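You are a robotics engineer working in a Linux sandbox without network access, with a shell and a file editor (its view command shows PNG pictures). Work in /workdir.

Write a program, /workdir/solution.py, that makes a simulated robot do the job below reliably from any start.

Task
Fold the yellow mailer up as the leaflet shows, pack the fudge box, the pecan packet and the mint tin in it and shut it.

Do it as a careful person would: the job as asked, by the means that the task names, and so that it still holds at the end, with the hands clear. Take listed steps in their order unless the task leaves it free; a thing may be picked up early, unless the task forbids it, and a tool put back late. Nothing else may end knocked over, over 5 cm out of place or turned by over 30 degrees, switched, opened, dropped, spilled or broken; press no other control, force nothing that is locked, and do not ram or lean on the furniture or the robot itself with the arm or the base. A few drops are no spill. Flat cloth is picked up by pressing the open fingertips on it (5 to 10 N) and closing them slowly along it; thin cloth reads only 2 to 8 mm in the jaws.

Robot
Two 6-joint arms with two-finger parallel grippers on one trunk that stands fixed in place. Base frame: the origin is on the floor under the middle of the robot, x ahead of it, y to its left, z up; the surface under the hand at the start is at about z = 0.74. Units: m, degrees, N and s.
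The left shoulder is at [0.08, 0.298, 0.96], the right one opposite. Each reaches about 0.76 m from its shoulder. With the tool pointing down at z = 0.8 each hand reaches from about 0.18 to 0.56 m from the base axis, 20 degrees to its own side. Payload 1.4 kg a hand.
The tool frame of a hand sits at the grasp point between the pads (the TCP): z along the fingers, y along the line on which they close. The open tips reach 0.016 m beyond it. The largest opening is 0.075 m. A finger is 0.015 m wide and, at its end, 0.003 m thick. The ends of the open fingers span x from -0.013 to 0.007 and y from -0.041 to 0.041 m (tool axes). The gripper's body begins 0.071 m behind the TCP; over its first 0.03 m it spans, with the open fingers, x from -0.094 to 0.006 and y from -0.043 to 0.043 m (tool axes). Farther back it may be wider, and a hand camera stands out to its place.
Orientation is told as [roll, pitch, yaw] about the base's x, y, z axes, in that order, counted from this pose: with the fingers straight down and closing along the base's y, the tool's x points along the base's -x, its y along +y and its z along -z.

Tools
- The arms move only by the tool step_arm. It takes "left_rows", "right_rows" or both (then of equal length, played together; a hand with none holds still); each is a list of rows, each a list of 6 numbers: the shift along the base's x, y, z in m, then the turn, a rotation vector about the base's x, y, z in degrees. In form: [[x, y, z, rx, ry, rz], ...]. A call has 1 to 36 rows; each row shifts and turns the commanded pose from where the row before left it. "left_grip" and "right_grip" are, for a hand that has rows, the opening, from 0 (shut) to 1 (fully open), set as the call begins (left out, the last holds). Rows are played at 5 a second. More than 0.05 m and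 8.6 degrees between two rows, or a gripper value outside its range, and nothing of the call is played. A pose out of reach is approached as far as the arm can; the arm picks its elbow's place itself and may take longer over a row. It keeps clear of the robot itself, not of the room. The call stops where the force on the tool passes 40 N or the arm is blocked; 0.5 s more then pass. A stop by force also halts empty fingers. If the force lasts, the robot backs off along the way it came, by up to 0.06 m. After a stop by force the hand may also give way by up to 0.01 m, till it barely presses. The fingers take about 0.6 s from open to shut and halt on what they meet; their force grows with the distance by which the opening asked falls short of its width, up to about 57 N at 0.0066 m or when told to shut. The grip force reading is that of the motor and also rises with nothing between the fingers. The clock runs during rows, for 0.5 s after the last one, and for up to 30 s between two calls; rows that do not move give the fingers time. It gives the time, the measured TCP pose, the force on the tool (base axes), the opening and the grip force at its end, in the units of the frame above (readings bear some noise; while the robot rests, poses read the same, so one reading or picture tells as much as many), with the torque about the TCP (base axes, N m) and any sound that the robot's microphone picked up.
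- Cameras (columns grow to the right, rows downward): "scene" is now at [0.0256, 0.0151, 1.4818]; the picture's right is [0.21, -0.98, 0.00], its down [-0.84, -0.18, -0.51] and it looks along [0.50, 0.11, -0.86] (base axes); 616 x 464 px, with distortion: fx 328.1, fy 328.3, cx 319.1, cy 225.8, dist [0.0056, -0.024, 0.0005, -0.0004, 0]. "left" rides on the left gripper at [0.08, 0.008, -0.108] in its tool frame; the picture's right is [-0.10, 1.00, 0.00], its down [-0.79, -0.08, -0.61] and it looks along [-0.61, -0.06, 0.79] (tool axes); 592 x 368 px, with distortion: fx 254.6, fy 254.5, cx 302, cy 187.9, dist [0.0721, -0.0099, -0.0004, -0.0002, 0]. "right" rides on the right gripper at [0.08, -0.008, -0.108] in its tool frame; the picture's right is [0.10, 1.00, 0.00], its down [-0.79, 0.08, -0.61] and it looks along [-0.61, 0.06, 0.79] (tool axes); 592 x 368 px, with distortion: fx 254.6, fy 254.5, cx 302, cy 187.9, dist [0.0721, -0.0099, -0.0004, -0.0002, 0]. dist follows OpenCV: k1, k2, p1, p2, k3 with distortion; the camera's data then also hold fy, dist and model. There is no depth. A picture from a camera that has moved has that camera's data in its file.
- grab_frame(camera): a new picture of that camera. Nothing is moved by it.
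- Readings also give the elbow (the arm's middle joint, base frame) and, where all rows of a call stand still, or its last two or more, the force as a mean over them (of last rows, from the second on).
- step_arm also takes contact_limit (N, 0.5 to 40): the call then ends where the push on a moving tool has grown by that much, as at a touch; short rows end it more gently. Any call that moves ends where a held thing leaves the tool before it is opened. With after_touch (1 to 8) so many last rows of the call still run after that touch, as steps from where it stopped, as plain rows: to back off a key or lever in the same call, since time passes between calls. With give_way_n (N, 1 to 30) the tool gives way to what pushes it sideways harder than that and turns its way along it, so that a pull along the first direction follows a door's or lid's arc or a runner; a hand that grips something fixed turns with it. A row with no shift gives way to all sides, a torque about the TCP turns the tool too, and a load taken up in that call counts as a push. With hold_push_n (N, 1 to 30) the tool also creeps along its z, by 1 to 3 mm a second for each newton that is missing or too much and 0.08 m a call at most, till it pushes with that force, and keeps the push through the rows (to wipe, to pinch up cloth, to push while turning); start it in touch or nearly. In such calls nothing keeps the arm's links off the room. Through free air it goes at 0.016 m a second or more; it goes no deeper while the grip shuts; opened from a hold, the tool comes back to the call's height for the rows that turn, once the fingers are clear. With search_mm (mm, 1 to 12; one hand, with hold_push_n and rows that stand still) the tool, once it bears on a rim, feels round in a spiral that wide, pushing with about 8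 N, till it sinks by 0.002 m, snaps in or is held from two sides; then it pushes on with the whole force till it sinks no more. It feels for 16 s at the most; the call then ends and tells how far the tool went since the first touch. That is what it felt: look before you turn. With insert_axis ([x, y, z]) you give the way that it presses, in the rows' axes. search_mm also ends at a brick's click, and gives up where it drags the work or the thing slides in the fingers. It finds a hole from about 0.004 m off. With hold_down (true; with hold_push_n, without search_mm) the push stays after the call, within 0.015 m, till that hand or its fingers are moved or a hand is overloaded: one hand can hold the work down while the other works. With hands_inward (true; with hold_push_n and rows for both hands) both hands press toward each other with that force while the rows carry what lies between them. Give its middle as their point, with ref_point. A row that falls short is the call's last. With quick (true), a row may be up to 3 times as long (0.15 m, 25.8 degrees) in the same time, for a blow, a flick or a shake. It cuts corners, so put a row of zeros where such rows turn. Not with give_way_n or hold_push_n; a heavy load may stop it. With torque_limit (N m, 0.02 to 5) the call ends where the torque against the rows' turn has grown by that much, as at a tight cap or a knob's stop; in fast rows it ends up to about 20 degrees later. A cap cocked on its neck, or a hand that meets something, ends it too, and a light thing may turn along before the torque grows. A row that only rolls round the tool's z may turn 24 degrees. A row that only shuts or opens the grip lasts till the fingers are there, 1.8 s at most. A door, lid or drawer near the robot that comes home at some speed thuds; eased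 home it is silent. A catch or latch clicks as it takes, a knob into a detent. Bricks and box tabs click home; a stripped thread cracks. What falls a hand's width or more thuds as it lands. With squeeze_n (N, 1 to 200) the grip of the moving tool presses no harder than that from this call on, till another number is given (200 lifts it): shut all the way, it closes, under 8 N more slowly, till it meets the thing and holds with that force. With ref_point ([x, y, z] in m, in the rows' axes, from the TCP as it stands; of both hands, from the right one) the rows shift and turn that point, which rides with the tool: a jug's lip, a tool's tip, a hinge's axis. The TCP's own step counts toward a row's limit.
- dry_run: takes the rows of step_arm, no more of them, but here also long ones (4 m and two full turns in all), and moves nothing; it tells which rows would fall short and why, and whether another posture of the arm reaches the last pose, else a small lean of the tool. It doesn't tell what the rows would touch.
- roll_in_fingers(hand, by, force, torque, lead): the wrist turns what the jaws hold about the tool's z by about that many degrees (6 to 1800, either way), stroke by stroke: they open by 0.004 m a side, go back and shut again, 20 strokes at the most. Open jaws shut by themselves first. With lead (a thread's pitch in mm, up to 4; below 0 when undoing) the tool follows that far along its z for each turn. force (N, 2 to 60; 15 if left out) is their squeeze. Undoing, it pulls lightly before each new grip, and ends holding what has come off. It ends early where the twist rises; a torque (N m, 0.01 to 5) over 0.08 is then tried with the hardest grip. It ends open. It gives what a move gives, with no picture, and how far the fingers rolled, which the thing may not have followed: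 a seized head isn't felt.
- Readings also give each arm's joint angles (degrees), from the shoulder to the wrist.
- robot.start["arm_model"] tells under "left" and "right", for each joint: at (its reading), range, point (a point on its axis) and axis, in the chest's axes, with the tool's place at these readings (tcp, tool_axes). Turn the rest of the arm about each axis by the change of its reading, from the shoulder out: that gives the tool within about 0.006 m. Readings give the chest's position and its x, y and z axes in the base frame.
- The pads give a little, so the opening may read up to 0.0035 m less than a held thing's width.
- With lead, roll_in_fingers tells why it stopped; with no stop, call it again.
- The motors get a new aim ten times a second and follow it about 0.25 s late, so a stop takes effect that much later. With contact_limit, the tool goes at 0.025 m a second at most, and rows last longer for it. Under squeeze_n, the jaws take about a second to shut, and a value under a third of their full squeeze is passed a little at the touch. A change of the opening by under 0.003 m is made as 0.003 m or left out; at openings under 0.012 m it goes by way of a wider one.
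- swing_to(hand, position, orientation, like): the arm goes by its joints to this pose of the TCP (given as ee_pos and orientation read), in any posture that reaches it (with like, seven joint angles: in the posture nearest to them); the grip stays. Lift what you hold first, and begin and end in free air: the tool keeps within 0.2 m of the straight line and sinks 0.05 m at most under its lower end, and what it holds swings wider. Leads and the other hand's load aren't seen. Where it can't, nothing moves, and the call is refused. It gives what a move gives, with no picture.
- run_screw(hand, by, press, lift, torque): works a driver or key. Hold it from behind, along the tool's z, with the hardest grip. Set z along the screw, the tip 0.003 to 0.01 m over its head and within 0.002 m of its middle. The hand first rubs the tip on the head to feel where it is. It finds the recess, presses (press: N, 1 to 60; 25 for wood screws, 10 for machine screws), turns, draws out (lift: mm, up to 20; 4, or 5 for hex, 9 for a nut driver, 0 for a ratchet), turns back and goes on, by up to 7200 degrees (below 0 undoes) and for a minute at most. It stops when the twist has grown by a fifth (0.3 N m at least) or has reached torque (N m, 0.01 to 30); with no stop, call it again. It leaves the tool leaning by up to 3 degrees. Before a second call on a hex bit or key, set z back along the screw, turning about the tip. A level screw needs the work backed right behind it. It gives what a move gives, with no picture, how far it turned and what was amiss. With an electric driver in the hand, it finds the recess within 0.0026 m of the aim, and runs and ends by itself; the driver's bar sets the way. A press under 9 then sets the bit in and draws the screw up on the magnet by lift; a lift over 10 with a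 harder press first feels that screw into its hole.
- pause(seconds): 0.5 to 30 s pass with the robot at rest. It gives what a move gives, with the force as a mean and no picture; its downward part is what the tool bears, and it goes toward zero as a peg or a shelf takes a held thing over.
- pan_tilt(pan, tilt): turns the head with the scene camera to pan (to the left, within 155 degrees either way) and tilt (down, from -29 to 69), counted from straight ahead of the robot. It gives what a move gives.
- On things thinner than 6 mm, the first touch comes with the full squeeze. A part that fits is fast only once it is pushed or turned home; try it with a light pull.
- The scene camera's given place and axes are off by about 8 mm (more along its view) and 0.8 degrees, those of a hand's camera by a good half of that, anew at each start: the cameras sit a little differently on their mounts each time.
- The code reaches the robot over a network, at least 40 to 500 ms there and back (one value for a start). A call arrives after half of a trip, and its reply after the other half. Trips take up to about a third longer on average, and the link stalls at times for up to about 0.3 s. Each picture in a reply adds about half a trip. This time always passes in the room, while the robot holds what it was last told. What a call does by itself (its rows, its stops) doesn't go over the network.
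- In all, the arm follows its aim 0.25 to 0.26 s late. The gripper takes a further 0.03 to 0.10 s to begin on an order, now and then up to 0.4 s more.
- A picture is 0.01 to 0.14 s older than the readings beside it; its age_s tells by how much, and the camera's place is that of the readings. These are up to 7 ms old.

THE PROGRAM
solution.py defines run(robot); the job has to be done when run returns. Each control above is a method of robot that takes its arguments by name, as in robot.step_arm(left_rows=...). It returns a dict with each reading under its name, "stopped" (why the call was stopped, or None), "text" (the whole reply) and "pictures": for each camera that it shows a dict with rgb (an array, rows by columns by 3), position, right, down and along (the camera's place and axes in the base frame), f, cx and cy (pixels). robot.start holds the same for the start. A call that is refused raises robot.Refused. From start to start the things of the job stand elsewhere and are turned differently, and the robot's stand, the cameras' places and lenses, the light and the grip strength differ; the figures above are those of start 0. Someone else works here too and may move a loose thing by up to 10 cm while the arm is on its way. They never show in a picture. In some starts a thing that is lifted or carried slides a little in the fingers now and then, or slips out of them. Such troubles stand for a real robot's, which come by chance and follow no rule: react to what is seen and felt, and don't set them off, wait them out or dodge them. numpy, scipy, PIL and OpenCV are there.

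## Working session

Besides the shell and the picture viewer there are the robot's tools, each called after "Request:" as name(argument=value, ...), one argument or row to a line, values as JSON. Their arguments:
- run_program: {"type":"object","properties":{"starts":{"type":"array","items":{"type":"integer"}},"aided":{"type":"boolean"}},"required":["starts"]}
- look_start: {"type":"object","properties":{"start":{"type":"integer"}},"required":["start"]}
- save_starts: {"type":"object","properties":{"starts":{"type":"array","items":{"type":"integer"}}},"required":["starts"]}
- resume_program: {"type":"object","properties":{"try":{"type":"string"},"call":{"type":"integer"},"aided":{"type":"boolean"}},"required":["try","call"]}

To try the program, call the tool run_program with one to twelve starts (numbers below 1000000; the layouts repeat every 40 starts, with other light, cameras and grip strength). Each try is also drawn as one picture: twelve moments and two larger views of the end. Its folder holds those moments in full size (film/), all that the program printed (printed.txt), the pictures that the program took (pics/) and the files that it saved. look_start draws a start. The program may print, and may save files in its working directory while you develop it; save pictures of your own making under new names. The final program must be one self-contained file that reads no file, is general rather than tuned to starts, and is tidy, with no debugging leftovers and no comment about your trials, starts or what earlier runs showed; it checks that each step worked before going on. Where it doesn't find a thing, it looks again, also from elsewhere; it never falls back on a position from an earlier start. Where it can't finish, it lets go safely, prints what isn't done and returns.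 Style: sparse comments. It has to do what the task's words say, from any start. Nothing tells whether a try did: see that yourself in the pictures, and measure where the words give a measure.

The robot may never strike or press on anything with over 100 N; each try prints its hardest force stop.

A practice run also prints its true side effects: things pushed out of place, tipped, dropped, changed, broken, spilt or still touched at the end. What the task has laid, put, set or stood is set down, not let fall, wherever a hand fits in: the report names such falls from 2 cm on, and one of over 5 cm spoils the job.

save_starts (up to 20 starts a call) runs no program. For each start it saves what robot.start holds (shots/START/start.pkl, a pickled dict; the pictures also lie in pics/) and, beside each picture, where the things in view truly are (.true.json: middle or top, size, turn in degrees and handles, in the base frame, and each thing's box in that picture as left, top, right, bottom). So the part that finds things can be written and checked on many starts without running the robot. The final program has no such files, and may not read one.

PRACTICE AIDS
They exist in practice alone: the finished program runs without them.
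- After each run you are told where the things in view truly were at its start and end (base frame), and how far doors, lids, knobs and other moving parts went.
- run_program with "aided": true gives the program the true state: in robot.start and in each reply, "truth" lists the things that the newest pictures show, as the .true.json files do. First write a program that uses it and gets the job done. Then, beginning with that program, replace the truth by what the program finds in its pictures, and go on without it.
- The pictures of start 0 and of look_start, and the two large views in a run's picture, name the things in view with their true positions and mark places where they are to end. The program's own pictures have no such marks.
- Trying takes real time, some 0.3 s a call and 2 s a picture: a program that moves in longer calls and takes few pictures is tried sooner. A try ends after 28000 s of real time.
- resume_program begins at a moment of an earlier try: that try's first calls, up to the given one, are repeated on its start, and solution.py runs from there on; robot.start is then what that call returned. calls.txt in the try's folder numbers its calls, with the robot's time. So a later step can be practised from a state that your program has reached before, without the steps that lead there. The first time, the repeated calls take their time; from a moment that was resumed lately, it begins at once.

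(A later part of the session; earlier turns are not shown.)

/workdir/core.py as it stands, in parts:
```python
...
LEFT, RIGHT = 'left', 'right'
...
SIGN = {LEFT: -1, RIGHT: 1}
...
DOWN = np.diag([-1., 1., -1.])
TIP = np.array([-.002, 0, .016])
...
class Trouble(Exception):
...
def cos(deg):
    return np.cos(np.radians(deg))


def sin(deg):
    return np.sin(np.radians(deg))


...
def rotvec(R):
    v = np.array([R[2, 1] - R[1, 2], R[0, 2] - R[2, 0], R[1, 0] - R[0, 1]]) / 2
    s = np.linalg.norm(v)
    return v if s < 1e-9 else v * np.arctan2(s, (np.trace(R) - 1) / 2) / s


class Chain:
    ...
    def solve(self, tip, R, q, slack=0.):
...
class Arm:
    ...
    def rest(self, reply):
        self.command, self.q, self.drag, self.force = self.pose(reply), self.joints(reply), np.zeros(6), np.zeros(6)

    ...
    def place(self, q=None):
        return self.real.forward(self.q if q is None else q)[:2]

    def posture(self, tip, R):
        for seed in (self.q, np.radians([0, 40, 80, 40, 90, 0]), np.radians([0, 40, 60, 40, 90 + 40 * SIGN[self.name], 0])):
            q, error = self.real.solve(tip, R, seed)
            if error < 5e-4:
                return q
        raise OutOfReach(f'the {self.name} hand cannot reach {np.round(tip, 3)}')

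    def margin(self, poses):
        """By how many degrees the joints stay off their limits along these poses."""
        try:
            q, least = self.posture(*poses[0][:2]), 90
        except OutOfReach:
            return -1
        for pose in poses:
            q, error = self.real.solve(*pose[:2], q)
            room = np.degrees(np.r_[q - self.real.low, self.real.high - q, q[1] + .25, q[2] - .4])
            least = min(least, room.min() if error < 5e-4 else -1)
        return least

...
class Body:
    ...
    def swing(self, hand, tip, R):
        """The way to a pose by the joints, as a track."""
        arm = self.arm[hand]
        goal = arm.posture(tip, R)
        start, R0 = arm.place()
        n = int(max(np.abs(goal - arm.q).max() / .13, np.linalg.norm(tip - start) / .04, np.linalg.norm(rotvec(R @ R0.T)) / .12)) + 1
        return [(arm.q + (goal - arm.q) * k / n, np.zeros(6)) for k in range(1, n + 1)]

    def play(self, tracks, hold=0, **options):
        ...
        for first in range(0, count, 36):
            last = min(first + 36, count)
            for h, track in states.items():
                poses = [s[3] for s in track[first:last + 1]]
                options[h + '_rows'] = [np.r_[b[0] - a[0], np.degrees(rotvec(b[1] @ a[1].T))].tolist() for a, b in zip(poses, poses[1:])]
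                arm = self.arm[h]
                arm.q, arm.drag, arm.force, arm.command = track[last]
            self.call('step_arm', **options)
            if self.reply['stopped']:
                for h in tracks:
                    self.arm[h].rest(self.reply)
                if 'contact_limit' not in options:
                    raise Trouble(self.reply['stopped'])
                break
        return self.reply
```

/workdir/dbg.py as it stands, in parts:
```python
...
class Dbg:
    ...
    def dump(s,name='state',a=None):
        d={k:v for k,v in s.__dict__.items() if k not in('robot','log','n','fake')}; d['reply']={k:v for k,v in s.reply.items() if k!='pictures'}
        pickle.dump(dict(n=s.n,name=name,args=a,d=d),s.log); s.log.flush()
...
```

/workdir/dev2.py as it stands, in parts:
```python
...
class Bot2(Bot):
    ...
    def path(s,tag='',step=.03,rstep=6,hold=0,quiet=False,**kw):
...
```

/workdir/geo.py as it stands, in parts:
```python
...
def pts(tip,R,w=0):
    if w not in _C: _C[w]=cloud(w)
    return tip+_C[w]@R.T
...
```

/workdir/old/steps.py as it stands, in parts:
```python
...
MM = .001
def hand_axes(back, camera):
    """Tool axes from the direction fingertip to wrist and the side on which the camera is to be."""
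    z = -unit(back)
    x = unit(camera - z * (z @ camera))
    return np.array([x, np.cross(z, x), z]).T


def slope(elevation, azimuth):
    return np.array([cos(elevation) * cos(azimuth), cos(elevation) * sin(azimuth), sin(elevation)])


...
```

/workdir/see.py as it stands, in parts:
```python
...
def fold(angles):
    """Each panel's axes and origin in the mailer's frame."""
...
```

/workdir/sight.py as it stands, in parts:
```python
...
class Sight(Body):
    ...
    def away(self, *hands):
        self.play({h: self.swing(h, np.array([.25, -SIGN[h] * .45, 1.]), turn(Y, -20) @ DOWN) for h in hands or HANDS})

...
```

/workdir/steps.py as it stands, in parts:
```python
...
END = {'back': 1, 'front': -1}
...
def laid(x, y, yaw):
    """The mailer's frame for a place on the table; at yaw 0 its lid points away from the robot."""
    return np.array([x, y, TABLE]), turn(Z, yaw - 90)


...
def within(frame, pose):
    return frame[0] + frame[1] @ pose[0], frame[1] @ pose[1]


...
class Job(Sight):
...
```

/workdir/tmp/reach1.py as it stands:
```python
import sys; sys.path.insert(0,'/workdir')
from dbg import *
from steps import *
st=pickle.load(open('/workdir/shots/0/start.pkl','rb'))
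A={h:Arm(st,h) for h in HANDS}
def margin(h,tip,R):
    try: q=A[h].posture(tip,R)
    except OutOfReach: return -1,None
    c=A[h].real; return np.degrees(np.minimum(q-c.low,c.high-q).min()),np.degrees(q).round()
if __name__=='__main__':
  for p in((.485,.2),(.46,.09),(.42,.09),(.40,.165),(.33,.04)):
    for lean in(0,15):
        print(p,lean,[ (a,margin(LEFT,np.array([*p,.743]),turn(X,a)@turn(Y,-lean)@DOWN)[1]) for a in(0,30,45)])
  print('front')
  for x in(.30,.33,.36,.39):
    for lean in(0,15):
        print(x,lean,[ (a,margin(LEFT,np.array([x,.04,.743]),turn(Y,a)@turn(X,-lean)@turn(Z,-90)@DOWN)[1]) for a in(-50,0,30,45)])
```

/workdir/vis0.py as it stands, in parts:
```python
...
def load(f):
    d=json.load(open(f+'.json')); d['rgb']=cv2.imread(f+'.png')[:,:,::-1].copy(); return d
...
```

Request:
resume_program(
  try="039_start0",
  call=40,
  aided=true,
)

```text
start 0: the program crashed; ended at 211 s after 50 calls; force stops 0; side effects: none; picture: runs/040_start0/film.png
truly, at the start (base frame, m): yellow mailer middle [0.4, 0.108, 0.741], turned -89.0 degrees; fudge box middle [0.301, 0.407, 0.749], turned -158.0 degrees; yellow mailer inside top [0.404, 0.108, 0.743], turned -89.0 degrees; pecan packet middle [0.553, 0.327, 0.748], turned -106.0 degrees; mint tin middle [0.438, -0.321, 0.748], turned 178.0 degrees; yellow mailer right front ear middle [0.317, -0.007, 0.741], turned to -0.0 degrees (shut 90.0, open 0.0); yellow mailer left front ear middle [0.313, 0.22, 0.741], turned to -0.0 degrees (shut 90.0, open 0.0); yellow mailer right outer wall middle [0.402, -0.018, 0.741], turned to -0.0 degrees (shut 90.0, open 0.0); yellow mailer front wall middle [0.314, 0.106, 0.741], turned to 0.0 degrees (shut 90.0, open 0.0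); yellow mailer right wall top middle [0.403, -0.054, 0.741], turned to 0.0 degrees (shut 90.0, open 0.0); yellow mailer left wall top middle [0.398, 0.27, 0.741], turned to 0.0 degrees (shut 90.0, open 0.0); yellow mailer right inner wall middle [0.403, -0.089, 0.741], turned to 0.0 degrees (shut 90.0, open 0.0); yellow mailer left inner wall middle [0.397, 0.305, 0.741], turned to 0.0 degrees (shut 90.0, open 0.0); yellow mailer left outer wall middle [0.398, 0.234, 0.741], turned to -0.0 degrees (shut 90.0, open 0.0); yellow mailer left back ear middle [0.483, 0.223, 0.741], turned to 0.0 degrees (shut 90.0, open 0.0); yellow mailer right back ear middle [0.487, -0.004, 0.741], turned to 0.0 degrees (shut 90.0, open 0.0)
truly, at the end (base frame, m): yellow mailer middle [0.416, 0.008, 0.742], turned -68.0 degrees; fudge box middle [0.301, 0.407, 0.749], turned -158.0 degrees; yellow mailer inside top [0.42, 0.01, 0.743], turned -68.0 degrees; pecan packet middle [0.553, 0.327, 0.748], turned -106.0 degrees; mint tin middle [0.438, -0.321, 0.748], turned 178.0 degrees; yellow mailer left back ear middle [0.434, 0.138, 0.771], turned to 7.4 degrees (shut 90.0, open 0.0); yellow mailer left wall top middle [0.355, 0.158, 0.742], turned to 0.7 degrees (shut 90.0, open 0.0); yellow mailer left inner wall middle [0.342, 0.191, 0.743], turned to 0.0 degrees (shut 90.0, open 0.0); yellow mailer left outer wall middle [0.369, 0.125, 0.742], turned to 0.4 degrees (shut 90.0, open 0.0); yellow mailer left lid wing middle [0.476, 0.146, 0.846], turned to -0.4 degrees (shut 90.0, open 0.0); yellow mailer back wall middle [0.48, 0.034, 0.771], turned to 63.4 degrees (shut 90.0, open 0.0); yellow mailer left front ear middle [0.295, 0.081, 0.747], turned to 14.5 degrees (shut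 90.0, open 0.0); yellow mailer lid middle [0.515, 0.048, 0.846], turned to -0.6 degrees (shut 90.0, open 0.0); yellow mailer tuck flap middle [0.55, 0.062, 0.919], turned to -0.0 degrees (shut 90.0, open 0.0); yellow mailer front wall middle [0.336, -0.024, 0.742], turned to 0.0 degrees (shut 90.0, open 0.0); yellow mailer right back ear middle [0.522, -0.072, 0.769], turned to -1.1 degrees (shut 90.0, open 0.0)
truly, parts that move: yellow mailer right front ear turns from 90 (shut) to 0 (open) degrees: -0 at the start, -0 to 0.4 on the way, 0.4 at the end; yellow mailer left front ear turns from 90 (shut) to 0 (open) degrees: -0 at the start, -0 to 40.1 on the way, 14.5 at the end; yellow mailer right outer wall turns from 90 (shut) to 0 (open) degrees: -0 at the start, -0.1 to -0 on the way, -0 at the end; yellow mailer front wall turns from 90 (shut) to 0 (open) degrees: 0 at the start, 0 to 1.1 on the way, 0 at the end; yellow mailer right wall top turns from 90 (shut) to 0 (open) degrees: 0 at the start, 0 to 0 on the way, 0 at the end; yellow mailer left wall top turns from 90 (shut) to 0 (open) degrees: 0 at the start, -0.1 to 1 on the way, 0.7 at the end; yellow mailer right inner wall turns from 90 (shut) to 0 (open) degrees: 0 at the start, 0 to 0 on the way, 0 at the end; yellow mailer left inner wall turns from 90 (shut) to 0 (open) degrees: 0 at the start, 0 to 0 on the way, 0 at the end
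3 m and 4.0 degrees)
  <78> left hand out of reach, approached as far as the arm can: row 2 (row 2: the arm would meet the robot's body; short by 0.008 m and 1.0 degrees)
[78] scooped l[-150 -62 33] e[44 -28 -17] F[-1 0 1] w44.9/0  | M[0.416, 0.008, 0.742] y-68 t0 B=63 lfe=14 lbe=7 
  <79> left hand out of reach, approached as far as the arm can: row 2 (row 2: the arm would meet the robot's body; short by 0.005 m and 1.0 degrees)
[79] pinched l[-149 -61 34] e[43 -28 -9] F[1 0 -2] w0.0/36  | M[0.416, 0.008, 0.742] y-68 t0 B=63 lfe=14 lbe=7 
[80] 90 l[-166 -32 38] e[47 -22 -1] F[0 -1 1] w0.0/37  | M[0.416, 0.008, 0.742] y-68 t0 B=63 lfe=14 lbe=7 
[81] top l[-161 2 27] e[43 -28 -2] F[0 -2 1] w0.0/37  | M[0.416, 0.008, 0.742] y-68 t0 B=63 lfe=14 lbe=7 rbe=-1 
[82] back l[-167 -44 42] e[48 -13 -5] F[-1 1 -1] w0.0/37  | M[0.416, 0.008, 0.742] y-68 t0 B=63 lfe=14 lbe=7 
[83] back l[-167 -46 46] e[48 -13 -10] F[2 -1 1] w0.0/36  | M[0.416, 0.008, 0.742] y-68 t0 B=63 lfe=14 lbe=7 rbe=-1 
  <86> left hand out of reach, approached as far as the arm can: row 2 (row 2: joint 6 at its end (1 is at the shoulder); short by 0.014 m and 0.0 degrees)
[86] rel l[-196 -44 68] e[32 -19 -8] F[0 0 0] w30.0/0  | M[0.416, 0.008, 0.742] y-68 t0 B=63 lfe=14 lbe=7 
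[89] pinched l[-143 93 44] e[25 -29 -9] F[-1 0 1] w0.0/44  | M[0.416, 0.008, 0.742] y-68 t0 B=63 lfe=14 lbe=7 
[90] held l[-157 80 19] e[38 -16 17] F[1 -1 1] w0.0/44  | M[0.416, 0.008, 0.742] y-68 t0 B=63 lfe=14 lbe=7 rbe=-1 
Traceback (most recent call last):
  File "solution.py", line 28, in run
    b.sweep(RIGHT,'back',75); b.truthframe()
    ~~~~~~~^^^^^^^^^^^^^^^^^
  File "/workdir/steps.py", line 120, in sweep
    self.hover(hand, tip + self.vector(hand, .045, 0, 0), R, 0, .05)
    ~~~~~~~~~~^^^^^^^^^^^^^^^^^^^^^^^^^^^^^^^^^^^^^^^^^^^^^^^^^^^^^^
  File "/workdir/steps.py", line 49, in hover
    self.play({hand: self.swing(hand, tip + above * Z, R)}, **{hand + '_grip': width / .075})
                     ~~~~~~~~~~^^^^^^^^^^^^^^^^^^^^^^^^^^
  File "/workdir/core.py", line 184, in swing
    goal = arm.posture(tip, R)
  File "/workdir/core.py", line 121, in posture
    raise OutOfReach(f'the {self.name} hand cannot reach {np.round(tip, 3)}')
core.OutOfReach: the right hand cannot reach [ 0.564 -0.106  0.802]
```

```bash
cd /workdir; head -32 runs/040_start0/printed.txt | cut -c1-220
```

```text
[42] scooped l[-105 93 20] e[1 -3 -2] F[-2 -2 1] w44.9/0  | M[0.387, -0.061, 0.742] y-63 t0 lbe=25 
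[43] pinched l[-102 90 29] e[-4 0 -3] F[2 3 0] w2.0/58  | M[0.387, -0.069, 0.742] y-62 t0 lbe=53 
[44] 90 l[-117 42 43] e[-2 12 -6] F[0 -3 6] w2.0/56  | M[0.374, -0.036, 0.746] y-86 t3 B=84 lfe=2 lo=3 lw=-9 
[45] top l[-110 13 32] e[-8 14 -7] F[-3 -1 10] w2.3/57  | M[0.366, -0.031, 0.744] y-105 t1 F=1 B=140 lfe=1 lbe=-4 rbe=-5 lt=1 lw=-9 
[46] back l[-114 64 43] e[-5 -4 -7] F[1 -1 3] w2.0/57  | M[0.403, -0.011, 0.747] y-88 t3 B=81 lfe=3 lbe=6 rbe=-1 lo=3 lt=1 
[47] back l[-119 64 41] e[0 1 -6] F[0 0 1] w2.0/57  | M[0.413, 0.007, 0.749] y-69 t4 B=72 lfe=3 lbe=8 rbe=-1 lo=4 lt=1 
[50] rel l[-163 80 56] e[0 -8 1] F[0 0 -1] w30.0/0  | M[0.414, 0.008, 0.742] y-69 t0 B=68 lfe=1 lbe=7 lt=1 
23.81971545572326 right (array([-0.9245, -0.3812,  0.    ]), 0)
[56] rolled r[-103 -83 15] e[0 1 2] F[-1 1 10] w34.7/0  | M[0.415, 0.007, 0.742] y-69 t0 B=66 lfe=5 lbe=7 lt=1 
[60] rolled r[-103 -78 16] e[2 -4 0] F[-3 0 10] w36.7/0  | M[0.416, 0.007, 0.742] y-68 t0 B=65 lfe=10 lbe=7 
[64] rolled r[-103 -73 15] e[2 -9 0] F[-2 3 10] w34.7/0  | M[0.415, 0.008, 0.742] y-69 t0 B=64 lfe=9 lbe=7 
[68] rolled r[-106 -71 19] e[5 -11 -4] F[-3 2 11] w46.0/4  | M[0.416, 0.008, 0.742] y-68 t0 B=64 lfe=40 lbe=7 
[72] rolled r[-107 -71 20] e[6 -11 -5] F[-3 2 10] w44.1/10  | M[0.416, 0.008, 0.742] y-68 t0 B=64 lfe=40 lbe=7 
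[75] spanned r[-146 -72 77] e[2 -1 -2] F[-1 0 -1] w64.0/0  | M[0.416, 0.008, 0.742] y-68 t0 B=63 lfe=14 lbe=7 
  <77> left hand out of reach, approached as far as the arm can: row 21 (row 21: the arm would meet the robot's body; short by 0.013 m and 4.0 degrees)
  <78> left hand out of reach, approached as far as the arm can: row 2 (row 2: the arm would meet the robot's body; short by 0.008 m and 1.0 degrees)
[78] scooped l[-150 -62 33] e[44 -28 -17] F[-1 0 1] w44.9/0  | M[0.416, 0.008, 0.742] y-68 t0 B=63 lfe=14 lbe=7 
  <79> left hand out of reach, approached as far as the arm can: row 2 (row 2: the arm would meet the robot's body; short by 0.005 m and 1.0 degrees)
[79] pinched l[-149 -61 34] e[43 -28 -9] F[1 0 -2] w0.0/36  | M[0.416, 0.008, 0.742] y-68 t0 B=63 lfe=14 lbe=7 
[80] 90 l[-166 -32 38] e[47 -22 -1] F[0 -1 1] w0.0/37  | M[0.416, 0.008, 0.742] y-68 t0 B=63 lfe=14 lbe=7 
[81] top l[-161 2 27] e[43 -28 -2] F[0 -2 1] w0.0/37  | M[0.416, 0.008, 0.742] y-68 t0 B=63 lfe=14 lbe=7 rbe=-1 
[82] back l[-167 -44 42] e[48 -13 -5] F[-1 1 -1] w0.0/37  | M[0.416, 0.008, 0.742] y-68 t0 B=63 lfe=14 lbe=7 
[83] back l[-167 -46 46] e[48 -13 -10] F[2 -1 1] w0.0/36  | M[0.416, 0.008, 0.742] y-68 t0 B=63 lfe=14 lbe=7 rbe=-1 
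  <86> left hand out of reach, approached as far as the arm can: row 2 (row 2: joint 6 at its end (1 is at the shoulder); short by 0.014 m and 0.0 degrees)
[86] rel l[-196 -44 68] e[32 -19 -8] F[0 0 0] w30.0/0  | M[0.416, 0.008, 0.742] y-68 t0 B=63 lfe=14 lbe=7 
[89] pinched l[-143 93 44] e[25 -29 -9] F[-1 0 1] w0.0/44  | M[0.416, 0.008, 0.742] y-68 t0 B=63 lfe=14 lbe=7 
[90] held l[-157 80 19] e[38 -16 17] F[1 -1 1] w0.0/44  | M[0.416, 0.008, 0.742] y-68 t0 B=63 lfe=14 lbe=7 rbe=-1 
Traceback (most recent call last):
```

```bash
cd /workdir; cat > solution.py <<'E'
import sys; sys.path.insert(0,'/workdir')
from dbg import *
from steps import *
def run(robot):
    b=Job(robot); h=LEFT; arm=b.arm[h]; rng=np.random.default_rng(0); out=[]
    b.away(RIGHT)
    b.play({h:b.swing(h,np.array([.4,.2,.85]),DOWN)})
    p0,R0=arm.command; n=0
    while n<260:
        el,az=rng.uniform(15,90),rng.uniform(60,220)
        R=hand_axes(slope(el,az),slope(0,rng.uniform(0,360)))
        tip=np.array([.44,rng.uniform(-.1,.5),rng.uniform(.75,.86)])
        if arm.margin([(tip,R)])<3: continue
        q=arm.posture(tip,R); Q=[]
        for k in range(30):
            q,e=arm.read.solve(tip-.01*k*X,R,q)
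            if e>1e-4: break
            Q.append(q)
        if len(Q)<8: continue
        rows=[np.r_[tip-R@TIP-p0,np.degrees(rotvec(R@R0.T))].tolist()]+[[-.01,0,0,0,0,0]]*(len(Q)-1)
        r=robot.dry_run(left_rows=rows); n+=1
        out.append((tip,R,Q,{k:v for k,v in r.items() if k!='pictures'}))
        if n<4: print(r['text'][:500])
    pickle.dump(out,open('guard.pkl','wb'))
E
```

```text
(no output)
```

Request:
run_program(
  starts=[0],
  aided=true,
)

```text
start 0: the program ran to its end; ended at 47 s after 262 calls; force stops 0; side effects: none; picture: runs/041_start0/film.png
truly, at the start (base frame, m): yellow mailer middle [0.4, 0.108, 0.741], turned -89.0 degrees; fudge box middle [0.301, 0.407, 0.749], turned -158.0 degrees; yellow mailer inside top [0.404, 0.108, 0.743], turned -89.0 degrees; pecan packet middle [0.553, 0.327, 0.748], turned -106.0 degrees; mint tin middle [0.438, -0.321, 0.748], turned 178.0 degrees; yellow mailer right front ear middle [0.317, -0.007, 0.741], turned to -0.0 degrees (shut 90.0, open 0.0); yellow mailer left front ear middle [0.313, 0.22, 0.741], turned to -0.0 degrees (shut 90.0, open 0.0); yellow mailer right outer wall middle [0.402, -0.018, 0.741], turned to -0.0 degrees (shut 90.0, open 0.0); yellow mailer front wall middle [0.314, 0.106, 0.741], turned to 0.0 degrees (shut 90.0, open 0.0); yellow mailer right wall top middle [0.403, -0.054, 0.741], turned to 0.0 degrees (shut 90.0, open 0.0); yellow mailer left wall top middle [0.398, 0.27, 0.741], turned to 0.0 degrees (shut 90.0, open 0.0); yellow mailer right inner wall middle [0.403, -0.089, 0.741], turned to 0.0 degrees (shut 90.0, open 0.0); yellow mailer left inner wall middle [0.397, 0.305, 0.741], turned to 0.0 degrees (shut 90.0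, open 0.0); yellow mailer left outer wall middle [0.398, 0.234, 0.741], turned to -0.0 degrees (shut 90.0, open 0.0); yellow mailer left back ear middle [0.483, 0.223, 0.741], turned to 0.0 degrees (shut 90.0, open 0.0); yellow mailer right back ear middle [0.487, -0.004, 0.741], turned to 0.0 degrees (shut 90.0, open 0.0)
truly, at the end (base frame, m): yellow mailer middle [0.4, 0.108, 0.741], turned -89.0 degrees; fudge box middle [0.301, 0.407, 0.749], turned -158.0 degrees; yellow mailer inside top [0.404, 0.108, 0.743], turned -89.0 degrees; pecan packet middle [0.553, 0.327, 0.748], turned -106.0 degrees; mint tin middle [0.438, -0.321, 0.748], turned 178.0 degrees; yellow mailer left outer wall middle [0.398, 0.234, 0.741], turned to -0.0 degrees (shut 90.0, open 0.0); yellow mailer left wall top middle [0.398, 0.27, 0.741], turned to 0.0 degrees (shut 90.0, open 0.0); yellow mailer left back ear middle [0.483, 0.223, 0.741], turned to 0.0 degrees (shut 90.0, open 0.0); yellow mailer left front ear middle [0.313, 0.22, 0.741], turned to -0.0 degrees (shut 90.0, open 0.0); yellow mailer left inner wall middle [0.397, 0.305, 0.741], turned to 0.0 degrees (shut 90.0, open 0.0); yellow mailer back wall middle [0.487, 0.109, 0.741], turned to -0.0 degrees (shut 90.0, open 0.0); yellow mailer front wall middle [0.314, 0.106, 0.741], turned to 0.0 degrees (shut 90.0, open 0.0); yellow mailer left lid wing middle [0.57, 0.217, 0.741], turned to 0.0 degrees (shut 90.0, open 0.0); yellow mailer lid middle [0.572, 0.111, 0.741], turned to -0.0 degrees (shut 90.0, open 0.0); yellow mailer right outer wall middle [0.402, -0.018, 0.741], turned to -0.0 degrees (shut 90.0, open 0.0); yellow mailer right back ear middle [0.487, -0.004, 0.741], turned to 0.0 degrees (shut 90.0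, open 0.0)
truly, parts that move: yellow mailer right front ear turns from 90 (shut) to 0 (open) degrees: -0 at the start, -0 to -0 on the way, -0 at the end; yellow mailer left front ear turns from 90 (shut) to 0 (open) degrees: -0 at the start, -0 to -0 on the way, -0 at the end; yellow mailer right outer wall turns from 90 (shut) to 0 (open) degrees: -0 at the start, -0 to -0 on the way, -0 at the end; yellow mailer front wall turns from 90 (shut) to 0 (open) degrees: 0 at the start, 0 to 0 on the way, 0 at the end; yellow mailer right wall top turns from 90 (shut) to 0 (open) degrees: 0 at the start, 0 to 0 on the way, 0 at the end; yellow mailer left wall top turns from 90 (shut) to 0 (open) degrees: 0 at the start, 0 to 0 on the way, 0 at the end; yellow mailer right inner wall turns from 90 (shut) to 0 (open) degrees: 0 at the start, 0 to 0 on the way, 0 at the end; yellow mailer left inner wall turns from 90 (shut) to 0 (open) degrees: 0 at the start, 0 to 0 on the way, 0 at the end
left hand would fall short: row 25, 26, 27, 28, 29, 30 (row 25: the arm would meet the robot's body; short by 0.008 m and 0.0 degrees; no clear posture reaches the last pose from here)
left hand would fall short: row 12, 13, 14, 15, 16, 17, 18, 19, 20, 21, 22, 23, 24, 25 (row 12: the arm would meet the robot's body; short by 0.008 m and 0.0 degrees; no clear posture reaches the last pose from here)
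left hand would fall short: row 26, 27, 28, 29, 30 (row 26: the arm would meet the robot's body; short by 0.007 m and 0.0 degrees; no clear posture reaches the last pose from here; it does with the tool turned by [-15.0, 11.0, -23.0] degrees about the base axes)
```

```bash
cd /workdir; cat > tmp/guard.py <<'E'
import sys; sys.path.insert(0,'/workdir'); sys.path.insert(0,'/workdir/tmp')
from reach1 import *
D=pickle.load(open('/workdir/runs/041_start0/guard.pkl','rb')); rows=[]
import collections; C=collections.Counter()
for tip,R,Q,r in D:
    m=re.search(r'\(row (\d+): ([^;]*);',r['text'])
    C[m.group(2) if m else None]+=1
    if m and 'body' in m.group(2) and int(m.group(1))>1:
        k=int(m.group(1))-1; q=Q[k]; t=tip-.01*k*X; w=t-.2*R[:,2]
        cam=t+R@[.083,0,-.128]; rows.append((*w,*t,*cam,*np.degrees(q)))
print(C)
rows=np.array(rows); rows=rows[np.argsort(rows[:,1])]
for r in rows[::3]: print((r[:3]*1e3).round().astype(int),(r[3:6]*1e3).round().astype(int),(r[6:9]*1e3).round().astype(int),r[9:].round().astype(int))
E
python3 tmp/guard.py
```

```text
Counter({"the arm would meet the robot's body": 222, None: 38})
[176 -97 922] [330 -93 795] [ 181 -117  815] [ 68  39 102  16 136  74]
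[133 -86 978] [250  10 847] [131  18 942] [ 76  51  75  79 133  25]
[ 133  -68 1026] [190 -94 836] [  77 -101  938] [ 72  25 104  38 103  86]
[159 -42 932] [280 -13 776] [225  42 908] [ 75  44 103  32 128 -39]
[ 194  -36 1044] [190 -58 846] [267  -7 967] [ 75  24 102  48  87 -79]
[  99  -33 1015] [220 -16 857] [134  56 960] [ 82  30 101  49 128  -3]
[237 -20 816] [420 -69 753] [336  17 846] [  63   67  112  -62  135 -113]
[148 -11 894] [330   5 813] [210  77 872] [ 73  41 118  -4 153 -33]
[162  -5 990] [200 -87 812] [ 99 -66 924] [ 64  19 126   8  90  86]
[125   3 970] [270 -14 832] [187  79 920] [ 78  26 120  15 134 -27]
[188  13 950] [300   4 785] [293  39 933] [ 71  30 128   7 121 -93]
[  81   15 1011] [210  -1 859] [ 80 -49 922] [ 78   2 134  27 128 115]
[210  21 996] [210  20 796] [155 -42 924] [ 54  19 123  37  90 103]
[ 88  26 928] [270  14 845] [156 105 890] [ 82  27 130  -1 153 -20]
[ 130   31 1008] [190 -82 854] [ 73 -33 939] [ 67   7 137  -4  93  79]
[211  34 988] [200  -1 792] [145  76 911] [ 59  26 114  33  82  17]
[ 89  55 957] [230 -47 858] [ 81 -31 889] [ 73   6 156 -37 122  84]
[163  65 972] [220  76 780] [120 120 887] [ 62  19 128  28 106  23]
[153  71 955] [240 108 779] [134 149 881] [ 64  22 130  27 118  13]
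[229  74 953] [270  54 758] [163  77 864] [ 48  24 127  17  95  39]
[101  77 965] [260 107 848] [136 168 913] [ 76  15 135  25 144   2]
[185  81 961] [290  92 792] [284 123 941] [ 67  19 141   9 120 -88]
[159  83 963] [190  55 767] [ 89  83 878] [ 58  15 138  16  93  49]
[178 100 870] [320  20 754] [185   1 822] [ 48  42 158 -72 105  97]
[ 149  102 1028] [210  15 858] [240 118 967] [ 75  -6 145  10 101 -74]
[161 113 892] [260 -52 836] [220  91 802] [ 66  27 160 -81  97 -26]
[162 127 894] [270  11 772] [214 150 800] [ 64  24 157 -52 104 -30]
[  97  142 1005] [190 180 832] [ 59 146 902] [ 61 -15 150  42 120  70]
[164 147 972] [240  39 822] [180 172 866] [ 59  -3 154 -12  93 -16]
[227 152 970] [190  12 832] [153 149 889] [ 44   9 141   4  51   7]
[184 156 889] [360 156 794] [272 221 899] [ 54  41 159 -68 135 -95]
[259 166 993] [270 152 794] [327 214 921] [ 44   5 142  27  89 -96]
[210 173 939] [210  17 814] [157  77 943] [ 34  20 160 -34  50  97]
[ 230  177 1000] [210 139 805] [207  83 947] [ 26  -1 149  32  78 105]
[ 224  181 1032] [200 121 843] [202 238 941] [ 44  -3 136  40  73 -37]
[ 174  187 1036] [200 171 838] [160 102 968] [ 30 -25 154  41  90 104]
[ 121  190 1027] [210 213 850] [134 279 964] [ 62 -17 151  39 116 -16]
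[ 92 196 905] [270 270 853] [123 299 883] [ 65  12 167  -9 165  -8]
[194 203 931] [270  77 796] [250 222 839] [ 48   3 167 -38  82 -52]
[241 212 955] [200  53 842] [263 192 850] [ 37  -7 156   2  40 -72]
[195 220 895] [310 144 750] [291 254 854] [ 45  35 172 -70  98 -93]
[187 231 930] [220  98 784] [118 164 876] [ 23  10 164 -23  57  45]
[ 179  235 1052] [200 226 853] [176 150 983] [ 11 -32 154  52  89  93]
[175 246 879] [320 306 756] [222 344 867] [ 34  44 170 -70 131 -76]
[185 256 909] [200  67 847] [108 183 881] [ 19  22 171 -65  29  51]
[210 265 935] [220 182 753] [188 162 901] [  2  13 163   0  66  76]
[215 272 914] [210 118 786] [163 175 919] [  7  25 159 -10  40  61]
[220 279 984] [200 212 797] [160 317 900] [ 17  -2 149  32  69 -34]
[147 288 965] [260 226 812] [125 220 882] [ -2 -27 173  -1  71  33]
[215 293 936] [170 157 797] [118 263 893] [  9  15 151  24  45  -7]
[198 301 914] [190 115 842] [112 237 888] [  6  13 160  -1  22   9]
[200 310 996] [210 163 859] [128 277 919] [  4 -12 152  32  44 -15]
[149 316 997] [220 274 815] [119 353 898] [  6 -35 164  28  80 -33]
[ 186  326 1030] [220 313 833] [227 399 959] [   7  -36  160   45   88 -103]
[205 337 895] [230 186 766] [184 230 905] [-17  34 157  -1  41  51]
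[209 340 980] [200 289 786] [147 379 898] [ -2  -3 153  34  75 -47]
[191 352 951] [270 291 777] [249 262 926] [-33   4 168  -2  62  86]
[226 360 991] [230 358 791] [242 441 918] [  -6  -10  157   32   89 -106]
[216 392 973] [210 268 816] [220 412 865] [ -17   -7  152   50   54 -117]
[ 86 399 975] [220 448 834] [ 74 451 878] [-52 -45 173  11  68 -63]
[172 412 947] [220 267 817] [110 335 899] [-36  13 148  38  43 -27]
[ 167  414 1000] [240 405 814] [162 334 924] [-50  -6 150  24  72  19]
[176 417 869] [330 346 764] [229 321 875] [-48  43 159 -47  36  69]
[138 428 982] [220 473 805] [ 97 482 895] [-43 -17 162   7  83 -66]
[ 156  438 1014] [170 370 827] [ 78 415 940] [-43  -4 144  51  73 -47]
[163 444 956] [190 388 765] [100 383 889] [-48  13 146  28  73 -20]
[126 448 935] [250 434 779] [152 521 857] [ -51   -7  172   -8   58 -116]
[135 456 873] [260 323 791] [142 347 885] [-59  42 141  27  29  -1]
[199 460 985] [220 458 786] [166 531 908] [-37   0 149  26  86 -97]
[191 464 991] [210 444 793] [206 375 929] [-58  10 139  34  82  38]
[165 475 960] [210 488 765] [120 535 880] [-47   4 153  11  83 -87]
[ 77 487 913] [240 490 797] [ 97 538 818] [-72   2 166 -12  40 -98]
[ 201  510 1021] [200 438 835] [265 435 973] [-65  12 129  58  81  75]
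[ 74 566 913] [190 460 789] [157 498 934] [-89  44 122  54  54  39]
```

```bash
cd /workdir; python3 - <<'E'
s=open('core.py').read()
s=s.replace('''            room = np.degrees(np.r_[q - self.real.low, self.real.high - q, q[1] + .25, q[2] - .4])
            least = min(least, room.min() if error < 5e-4 else -1)
''','''            least = min(least, self.room(q) if error < 5e-4 else -1)
''')
s=s.replace('''    def margin(self, poses):
        """By how many degrees the joints stay off their limits along these poses."""''','''    def room(self, q):
        """How far a posture is from the joints' ends in degrees, and from the robot's body in like measure."""
        tip, R = self.place(q)
        wrist, camera = tip - .2 * R[:, 2], tip + R @ [.083, 0, -.128]
        gaps = tip[0] - .21, wrist[0] - .185, camera[0] - .14, np.linalg.norm((wrist - self.real.points[0])[:2]) - .175
        return min(np.degrees(np.r_[q - self.real.low, self.real.high - q, q[2] - .4, 1.1 + SIGN[self.name] * q[0]]).min(), 400 * min(gaps))

    def margin(self, poses):''')
s=s.replace('''            if self.reply['stopped']:
                for h in tracks:
                    self.arm[h].rest(self.reply)
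                if 'contact_limit' not in options:
                    raise Trouble(self.reply['stopped'])
                break''','''            short = 'out of reach' in self.reply['text']
            if short or self.reply['stopped']:
                for h in tracks:
                    self.arm[h].rest(self.reply)
                if short or 'contact_limit' not in options:
                    raise Trouble(self.reply['stopped'] or 'a move fell short')
                break''')
open('core.py','w').write(s)
E
cat > tmp/guard2.py <<'E'
import sys; sys.path.insert(0,'/workdir'); sys.path.insert(0,'/workdir/tmp')
from reach1 import *
D=pickle.load(open('/workdir/runs/041_start0/guard.pkl','rb')); rows=[]
for tip,R,Q,r in D:
    m=re.search(r'\(row (\d+): ([^;]*);',r['text'])
    if m and int(m.group(1))>1:
        q=Q[int(m.group(1))-1]; t,R=A[LEFT].place(q); rows.append((A[LEFT].room(q),*((t-.2*R[:,2])*1e3),*(t*1e3),*np.degrees(q)))
rows=np.array(sorted(rows)[::-1]); print(rows[:12].round().astype(int)); print(np.percentile(rows[:,0],[10,50,90]))
E
python3 tmp/guard2.py
cat > tmp/scan3.py <<'E'
import sys; sys.path.insert(0,'/workdir'); sys.path.insert(0,'/workdir/tmp')
from reach1 import *
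import geo
arm=A[LEFT]
def grip(wall,a,e,beta,cam,r):
    end=END[wall]; R,t=fold({wall:a,f'left {wall} ear':e})[f'left {wall} ear']
    return MM*(t+R@[-119,end*(54+r),0]),hand_axes(R@[-cos(beta),end*sin(beta),0],R@[0,-end*cam,0])
if __name__=='__main__':
  for wall,beta,cam,r in(('front',45,-1,42),('front',52,-1,42),('front',28,1,36),('back',28,1,36)):
    print(wall,beta,cam,[int(geo.pts(*grip(wall,a,e,beta,cam,r),0.003)[:,2].min()*1e3) for a,e in ((0,55),(0,65),(45,36),(90,0),(140,-5),(145,-10),(145,-15))])
    for a,e in((0,55),(45,36),(90,0),(120,-5),(145,-10)):
        g=grip(wall,a,e,beta,cam,r); o=[]
        for xc,yc in((.32,0),(.38,-.06),(.38,0),(.38,.06),(.44,0)):
            o.append(''.join((lambda m:'-' if m<2 else str(min(9,int(m/4))))(arm.margin([within(laid(xc,yc,yaw),g)])) for yaw in range(-60,61,10)))
        print(f'{a:4}',*[x[:6]+'|'+x[6:] for x in o])
E
time python3 tmp/scan3.py
```

```text
[[  19  259  166  993  270  152  794   44    5  142   27   89  -96]
 [  16  277  440  930  250  328  766  -40   31  134   45   70   89]
 [  15  239  427  946  290  374  760  -30   17  139   18   69  -24]
 [  14  257  230  854  250   47  775   21   39  149  -45   30   28]
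 [  12  218  164  973  270  132  782   51    6  149    9   96  -68]
 [  11  246  383  967  270  346  772  -34    7  152   21   77   97]
 [  11  212  484  945  320  392  805  -44   17  135   22   45  -32]
 [  10  254  253  846  260   62  787   14   47  151  -60   24   53]
 [   9  229   74  953  270   54  758   48   24  127   17   95   39]
 [   8  221  192  984  280  210  793   44    1  153   17  106  -88]
 [   7  236  475  859  230  306  752  -35   45  124   54   48  -77]
 [   7  202   16  877  310 -100  755   56   43  137  -52   97  104]]
[-29.5797 -10.1269   3.9749]
front 45 -1 [20, 23, 39, 23, -1, 6, 17]
   0 872---|------- 89941-|------- 8883--|------- 8883--|------- 889951|0------
  45 489962|------- -59999|741---- -59997|410---- -47997|3------ --5999|9753---
  90 -15997|3------ --2795|1------ --1699|5------ --0489|94----- ---279|51-----
 120 ---256|3------ ----34|------- ----26|3------ ----15|74----- -----3|4------
 145 -----3|2------ -----1|------- ------|2------ ------|22----- ------|1------
front 52 -1 [13, 16, 39, 38, 8, 15, 26]
   0 75----|------- 8973--|------- 7861--|------- 7771--|------- 789730|-------
  45 899840|------- 499998|62----- 489996|31----- 379995|1------ -49999|8652---
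  90 -37997|3------ --4885|0------ --3798|4------ --2699|84----- ---488|50-----
 120 ---256|3------ ----33|------- ----26|3------ ----14|63----- -----3|3------
 145 -----2|2------ ------|------- ------|2------ ------|12----- ------|-------
front 28 1 [19, 22, 34, 0, 5, 18, 23]
   0 ------|------- ------|0------ ------|------- 0-----|------- ------|--0----
  45 ------|0------ ------|2530--- ------|-31---- ------|------- ------|-25431-
  90 -----5|3------ ----46|852---- -----5|64----- ------|44----- -----4|68520--
 120 ---046|62----- ----36|6752--- ----16|664---- -----3|664---- -----3|667521-
 145 -----5|551---- -----4|55740-- -----1|6552--- ------|4652--- ------|455740-
back 28 1 [19, 22, 34, 0, 5, 18, 23]
   0 ------|059994- ------|--79997 ------|--69995 ------|--48995 ------|---7999
  45 ---599|9951--- ----59|999963- ----59|999731- ----48|99962-- -----5|9999964
  90 ----26|673---- ----56|78852-- ----15|6774--- -----1|5674--- -----5|6788520
 120 -----3|62----- ----27|97410-- -----2|763---- ------|263---- -----2|797421-
 145 -----1|2------ -----4|51----- ------|51----- ------|-3----- ------|451----
real	0m14.640s
user	0m14.781s
sys	0m0.112s
```

```bash
cd /workdir; cat > tmp/scan4.py <<'E'
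import sys; sys.path.insert(0,'/workdir'); sys.path.insert(0,'/workdir/tmp')
from scan3 import *
def cloudp(names,ang):
    F=fold(ang); return {n:MM*(F[n][1]+BORDERS[n][0]@F[n][0].T) for n in names}
def near(g,ang,names): return {n:int(geo.sdf(P,*g,.003).min()*1e3) for n,P in cloudp(names,ang).items()}
if __name__=='__main__':
  for wall,beta,cam,r in(('front',40,-1,42),('front',30,-1,42)):
    for a,e in((0,55),(45,36),(90,0),(120,-10),(145,-15),(145,-25)):
        g=grip(wall,a,e,beta,cam,r); o=[]
        for xc,yc in((.38,-.06),(.38,0),(.42,-.06),(.42,0)):
            o.append(''.join((lambda m:'-' if m<2 else str(min(9,int(m/4))))(arm.margin([within(laid(xc,yc,yaw),g)])) for yaw in range(-60,61,10)))
        print(f'{beta} {a:4}{e:4}',*[x[:6]+'|'+x[6:] for x in o],int(geo.pts(*g,.003)[:,2].min()*1e3),*near(g,{'back':68,'left liner':17},['left wing','left back ear','left liner']).values())
E
python3 tmp/scan4.py; grep -o "left back ear turns[^;]*" -r runs/040_start0/*.txt | head -2
```

```text
40    0  55 999620|------- 99940-|------- 999964|1------ 999841|------- 20 107 92 53
40   45  36 -27999|752---- -26999|520---- --5999|9851--- --4899|9643--- 38 65 72 37
40   90   0 --1796|1------ ---599|5------ ---496|1------ ---289|50----- 13 86 74 0
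40  120 -10 ---152|------- ----45|1------ ----32|------- ----25|2------ 8 67 44 -3
40  145 -15 ------|------- -----2|------- -----0|------1 -----0|------- 11 3 39 -2
40  145 -25 ------|-----1- ----1-|------- ------|------0 ------|------2 30 6 46 16
30    0  55 999952|------- 99973-|------- 899996|30----- 799973|10----- 21 109 89 53
30   45  36 --2799|9640--- --1699|741---- ---599|9962--- ---389|97430-- 35 61 63 19
30   90   0 ---476|0------ ---277|6------ ---177|1------ ----57|60----- -7 87 73 -14
30  120 -10 ---161|------- ----56|1------ ----52|------- ----26|1------ -9 81 52 -16
30  145 -15 ----2-|------- ----02|------- ------|------- -----2|------- -2 29 46 -12
30  145 -25 ---1--|------- ----1-|------- ------|-----1- ----1-|------- 20 32 52 9
```

```bash
cd /workdir; cat tmp/top.py | head -30; python3 - <<'E'
import json,glob,numpy as np
for s in range(40):
    T={}
    for f in glob.glob(f'shots/{s}/pics/*.true.json'):
        j=json.load(open(f)); j=j if isinstance(j,list) else j['things']
        for t in j: T[t['name']]=t
    m=T['yellow mailer']; o=f"{s:2} M{int(m['centre'][0]*100)},{int(m['centre'][1]*100)},{int((m['yaw']+270)%360-180)}"
    for n in('fudge box','pecan packet','mint tin'):
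        o+=f" {n[0]}{int(T[n]['centre'][0]*100)},{int(T[n]['centre'][1]*100)}" if n in T else ' ?'
    print(o.ljust(44),end='\n' if s%3==2 else '| ')
E
```

```text
import sys; sys.path.insert(0,'/workdir')
from see import *
import pickle
ims=[]
for s in range(40):
    st=pickle.load(open(f'/workdir/shots/{s}/start.pkl','rb')); v=View(st['pictures']['scene'])
    c=.0045; y,x=np.meshgrid(np.arange(.7,-.7,-c),np.arange(1.0,0.05,-c))
    px=v.project(np.stack([x,y,np.full(x.shape,.74)],-1)).astype(np.float32)
    im=cv2.remap(v.rgb[...,::-1].copy(),px[...,0],px[...,1],cv2.INTER_LINEAR); im=np.uint8(255*(im/255.)**.7)
    P=lambda x,y:(int((.7-y)/c),int((1-x)/c))
    for X_ in(.2,.4,.6,.8):
        for Y_ in(-.4,-.2,0,.2,.4): cv2.circle(im,P(X_,Y_),1,(0,255,0),-1)
    cv2.putText(im,str(s),(3,15),0,.6,(0,0,255),2); ims.append(im)
for k in range(2): cv2.imwrite(f'tmp/m{k}.png',np.vstack([np.hstack(ims[20*k+5*i:20*k+5*i+5]) for i in range(4)]))
 0 M40,10,1 f30,40 p55,32 m43,-32           |  1 M51,-12,156 f48,35 p34,25 m36,-24        |  2 M41,7,-70 f26,34 p43,34 m36,-32          
 3 M41,0,8 f44,35 p50,25 m43,-37            |  4 M39,0,-77 f49,41 p47,26 m23,-20          |  5 M34,-9,1 f29,19 p49,23 m58,-30           
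 6 M33,0,4 f41,23 p58,24 m41,-37            |  7 M43,-13,49 f36,26 p54,30 m49,-36         |  8 M41,3,-96 f24,45 p56,25 m23,-25          
 9 M39,17,-56 f38,44 p48,42 m26,-33         | 10 M45,3,7 f64,36 p54,27 m45,-32            | 11 M36,-24,60 f25,0 p22,19 m19,-48          
12 M45,-1,-155 f38,23 p50,28 m41,-34        | 13 M43,-2,13 f47,32 p58,28 m44,-34          | 14 M30,-13,-10 f28,32 p50,12 m49,-42        
15 M39,8,-19 f44,40 p59,31 m40,-18          | 16 M43,13,-16 f36,51 p30,35 m46,-20         | 17 M42,13,145 f28,39 p47,46 m34,-25         
18 M32,0,-29 f38,44 p54,34 m40,-34          | 19 M54,-5,-151 f40,36 p34,25 m39,-38        | 20 M45,16,-71 f41,48 p28,36 m37,-23         
21 M44,3,-15 f41,40 p60,29 m50,-31          | 22 M46,4,163 f35,49 p47,37 m26,-12          | 23 M43,0,-4 f31,36 p57,27 m40,-32           
24 M34,-5,-14 f46,29 p61,17 m41,-28         | 25 M45,-4,-26 f57,34 p70,11 m70,-28         | 26 M45,1,9 f35,37 p59,28 m53,-30            
27 M48,-9,-179 f38,15 p60,13 m29,-33        | 28 M44,4,-9 f41,36 p51,40 m57,-20           | 29 M29,-15,17 f52,6 p36,12 m51,-31          
30 M37,-15,27 f45,15 p25,24 m35,-37         | 31 M41,-8,56 f38,36 p52,25 m29,-43          | 32 M39,-3,-93 f26,37 p26,21 m22,-30         
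33 M29,3,-32 f31,32 p52,13 m33,-31          | 34 M38,-6,-29 f28,29 p57,18 m36,-34         | 35 M41,8,2 f64,26 p54,28 m57,-11            
36 M45,-16,69 f37,32 p32,16 m30,-34         | 37 M40,-6,54 f30,22 p45,26 m28,-32          | 38 M42,-3,-112 f28,33 p43,22 m27,-38        
39 M47,0,176 f30,30 p19,20 m25,-20          | 
```

```bash
cd /workdir; python3 tmp/top.py; python3 -c "
import cv2,numpy as np
a=np.vstack([cv2.imread('tmp/m0.png'),cv2.imread('tmp/m1.png')]); cv2.imwrite('tmp/m.png',cv2.resize(a,None,fx=.9,fy=.9,interpolation=cv2.INTER_AREA))"
```

```text
(no output)
```

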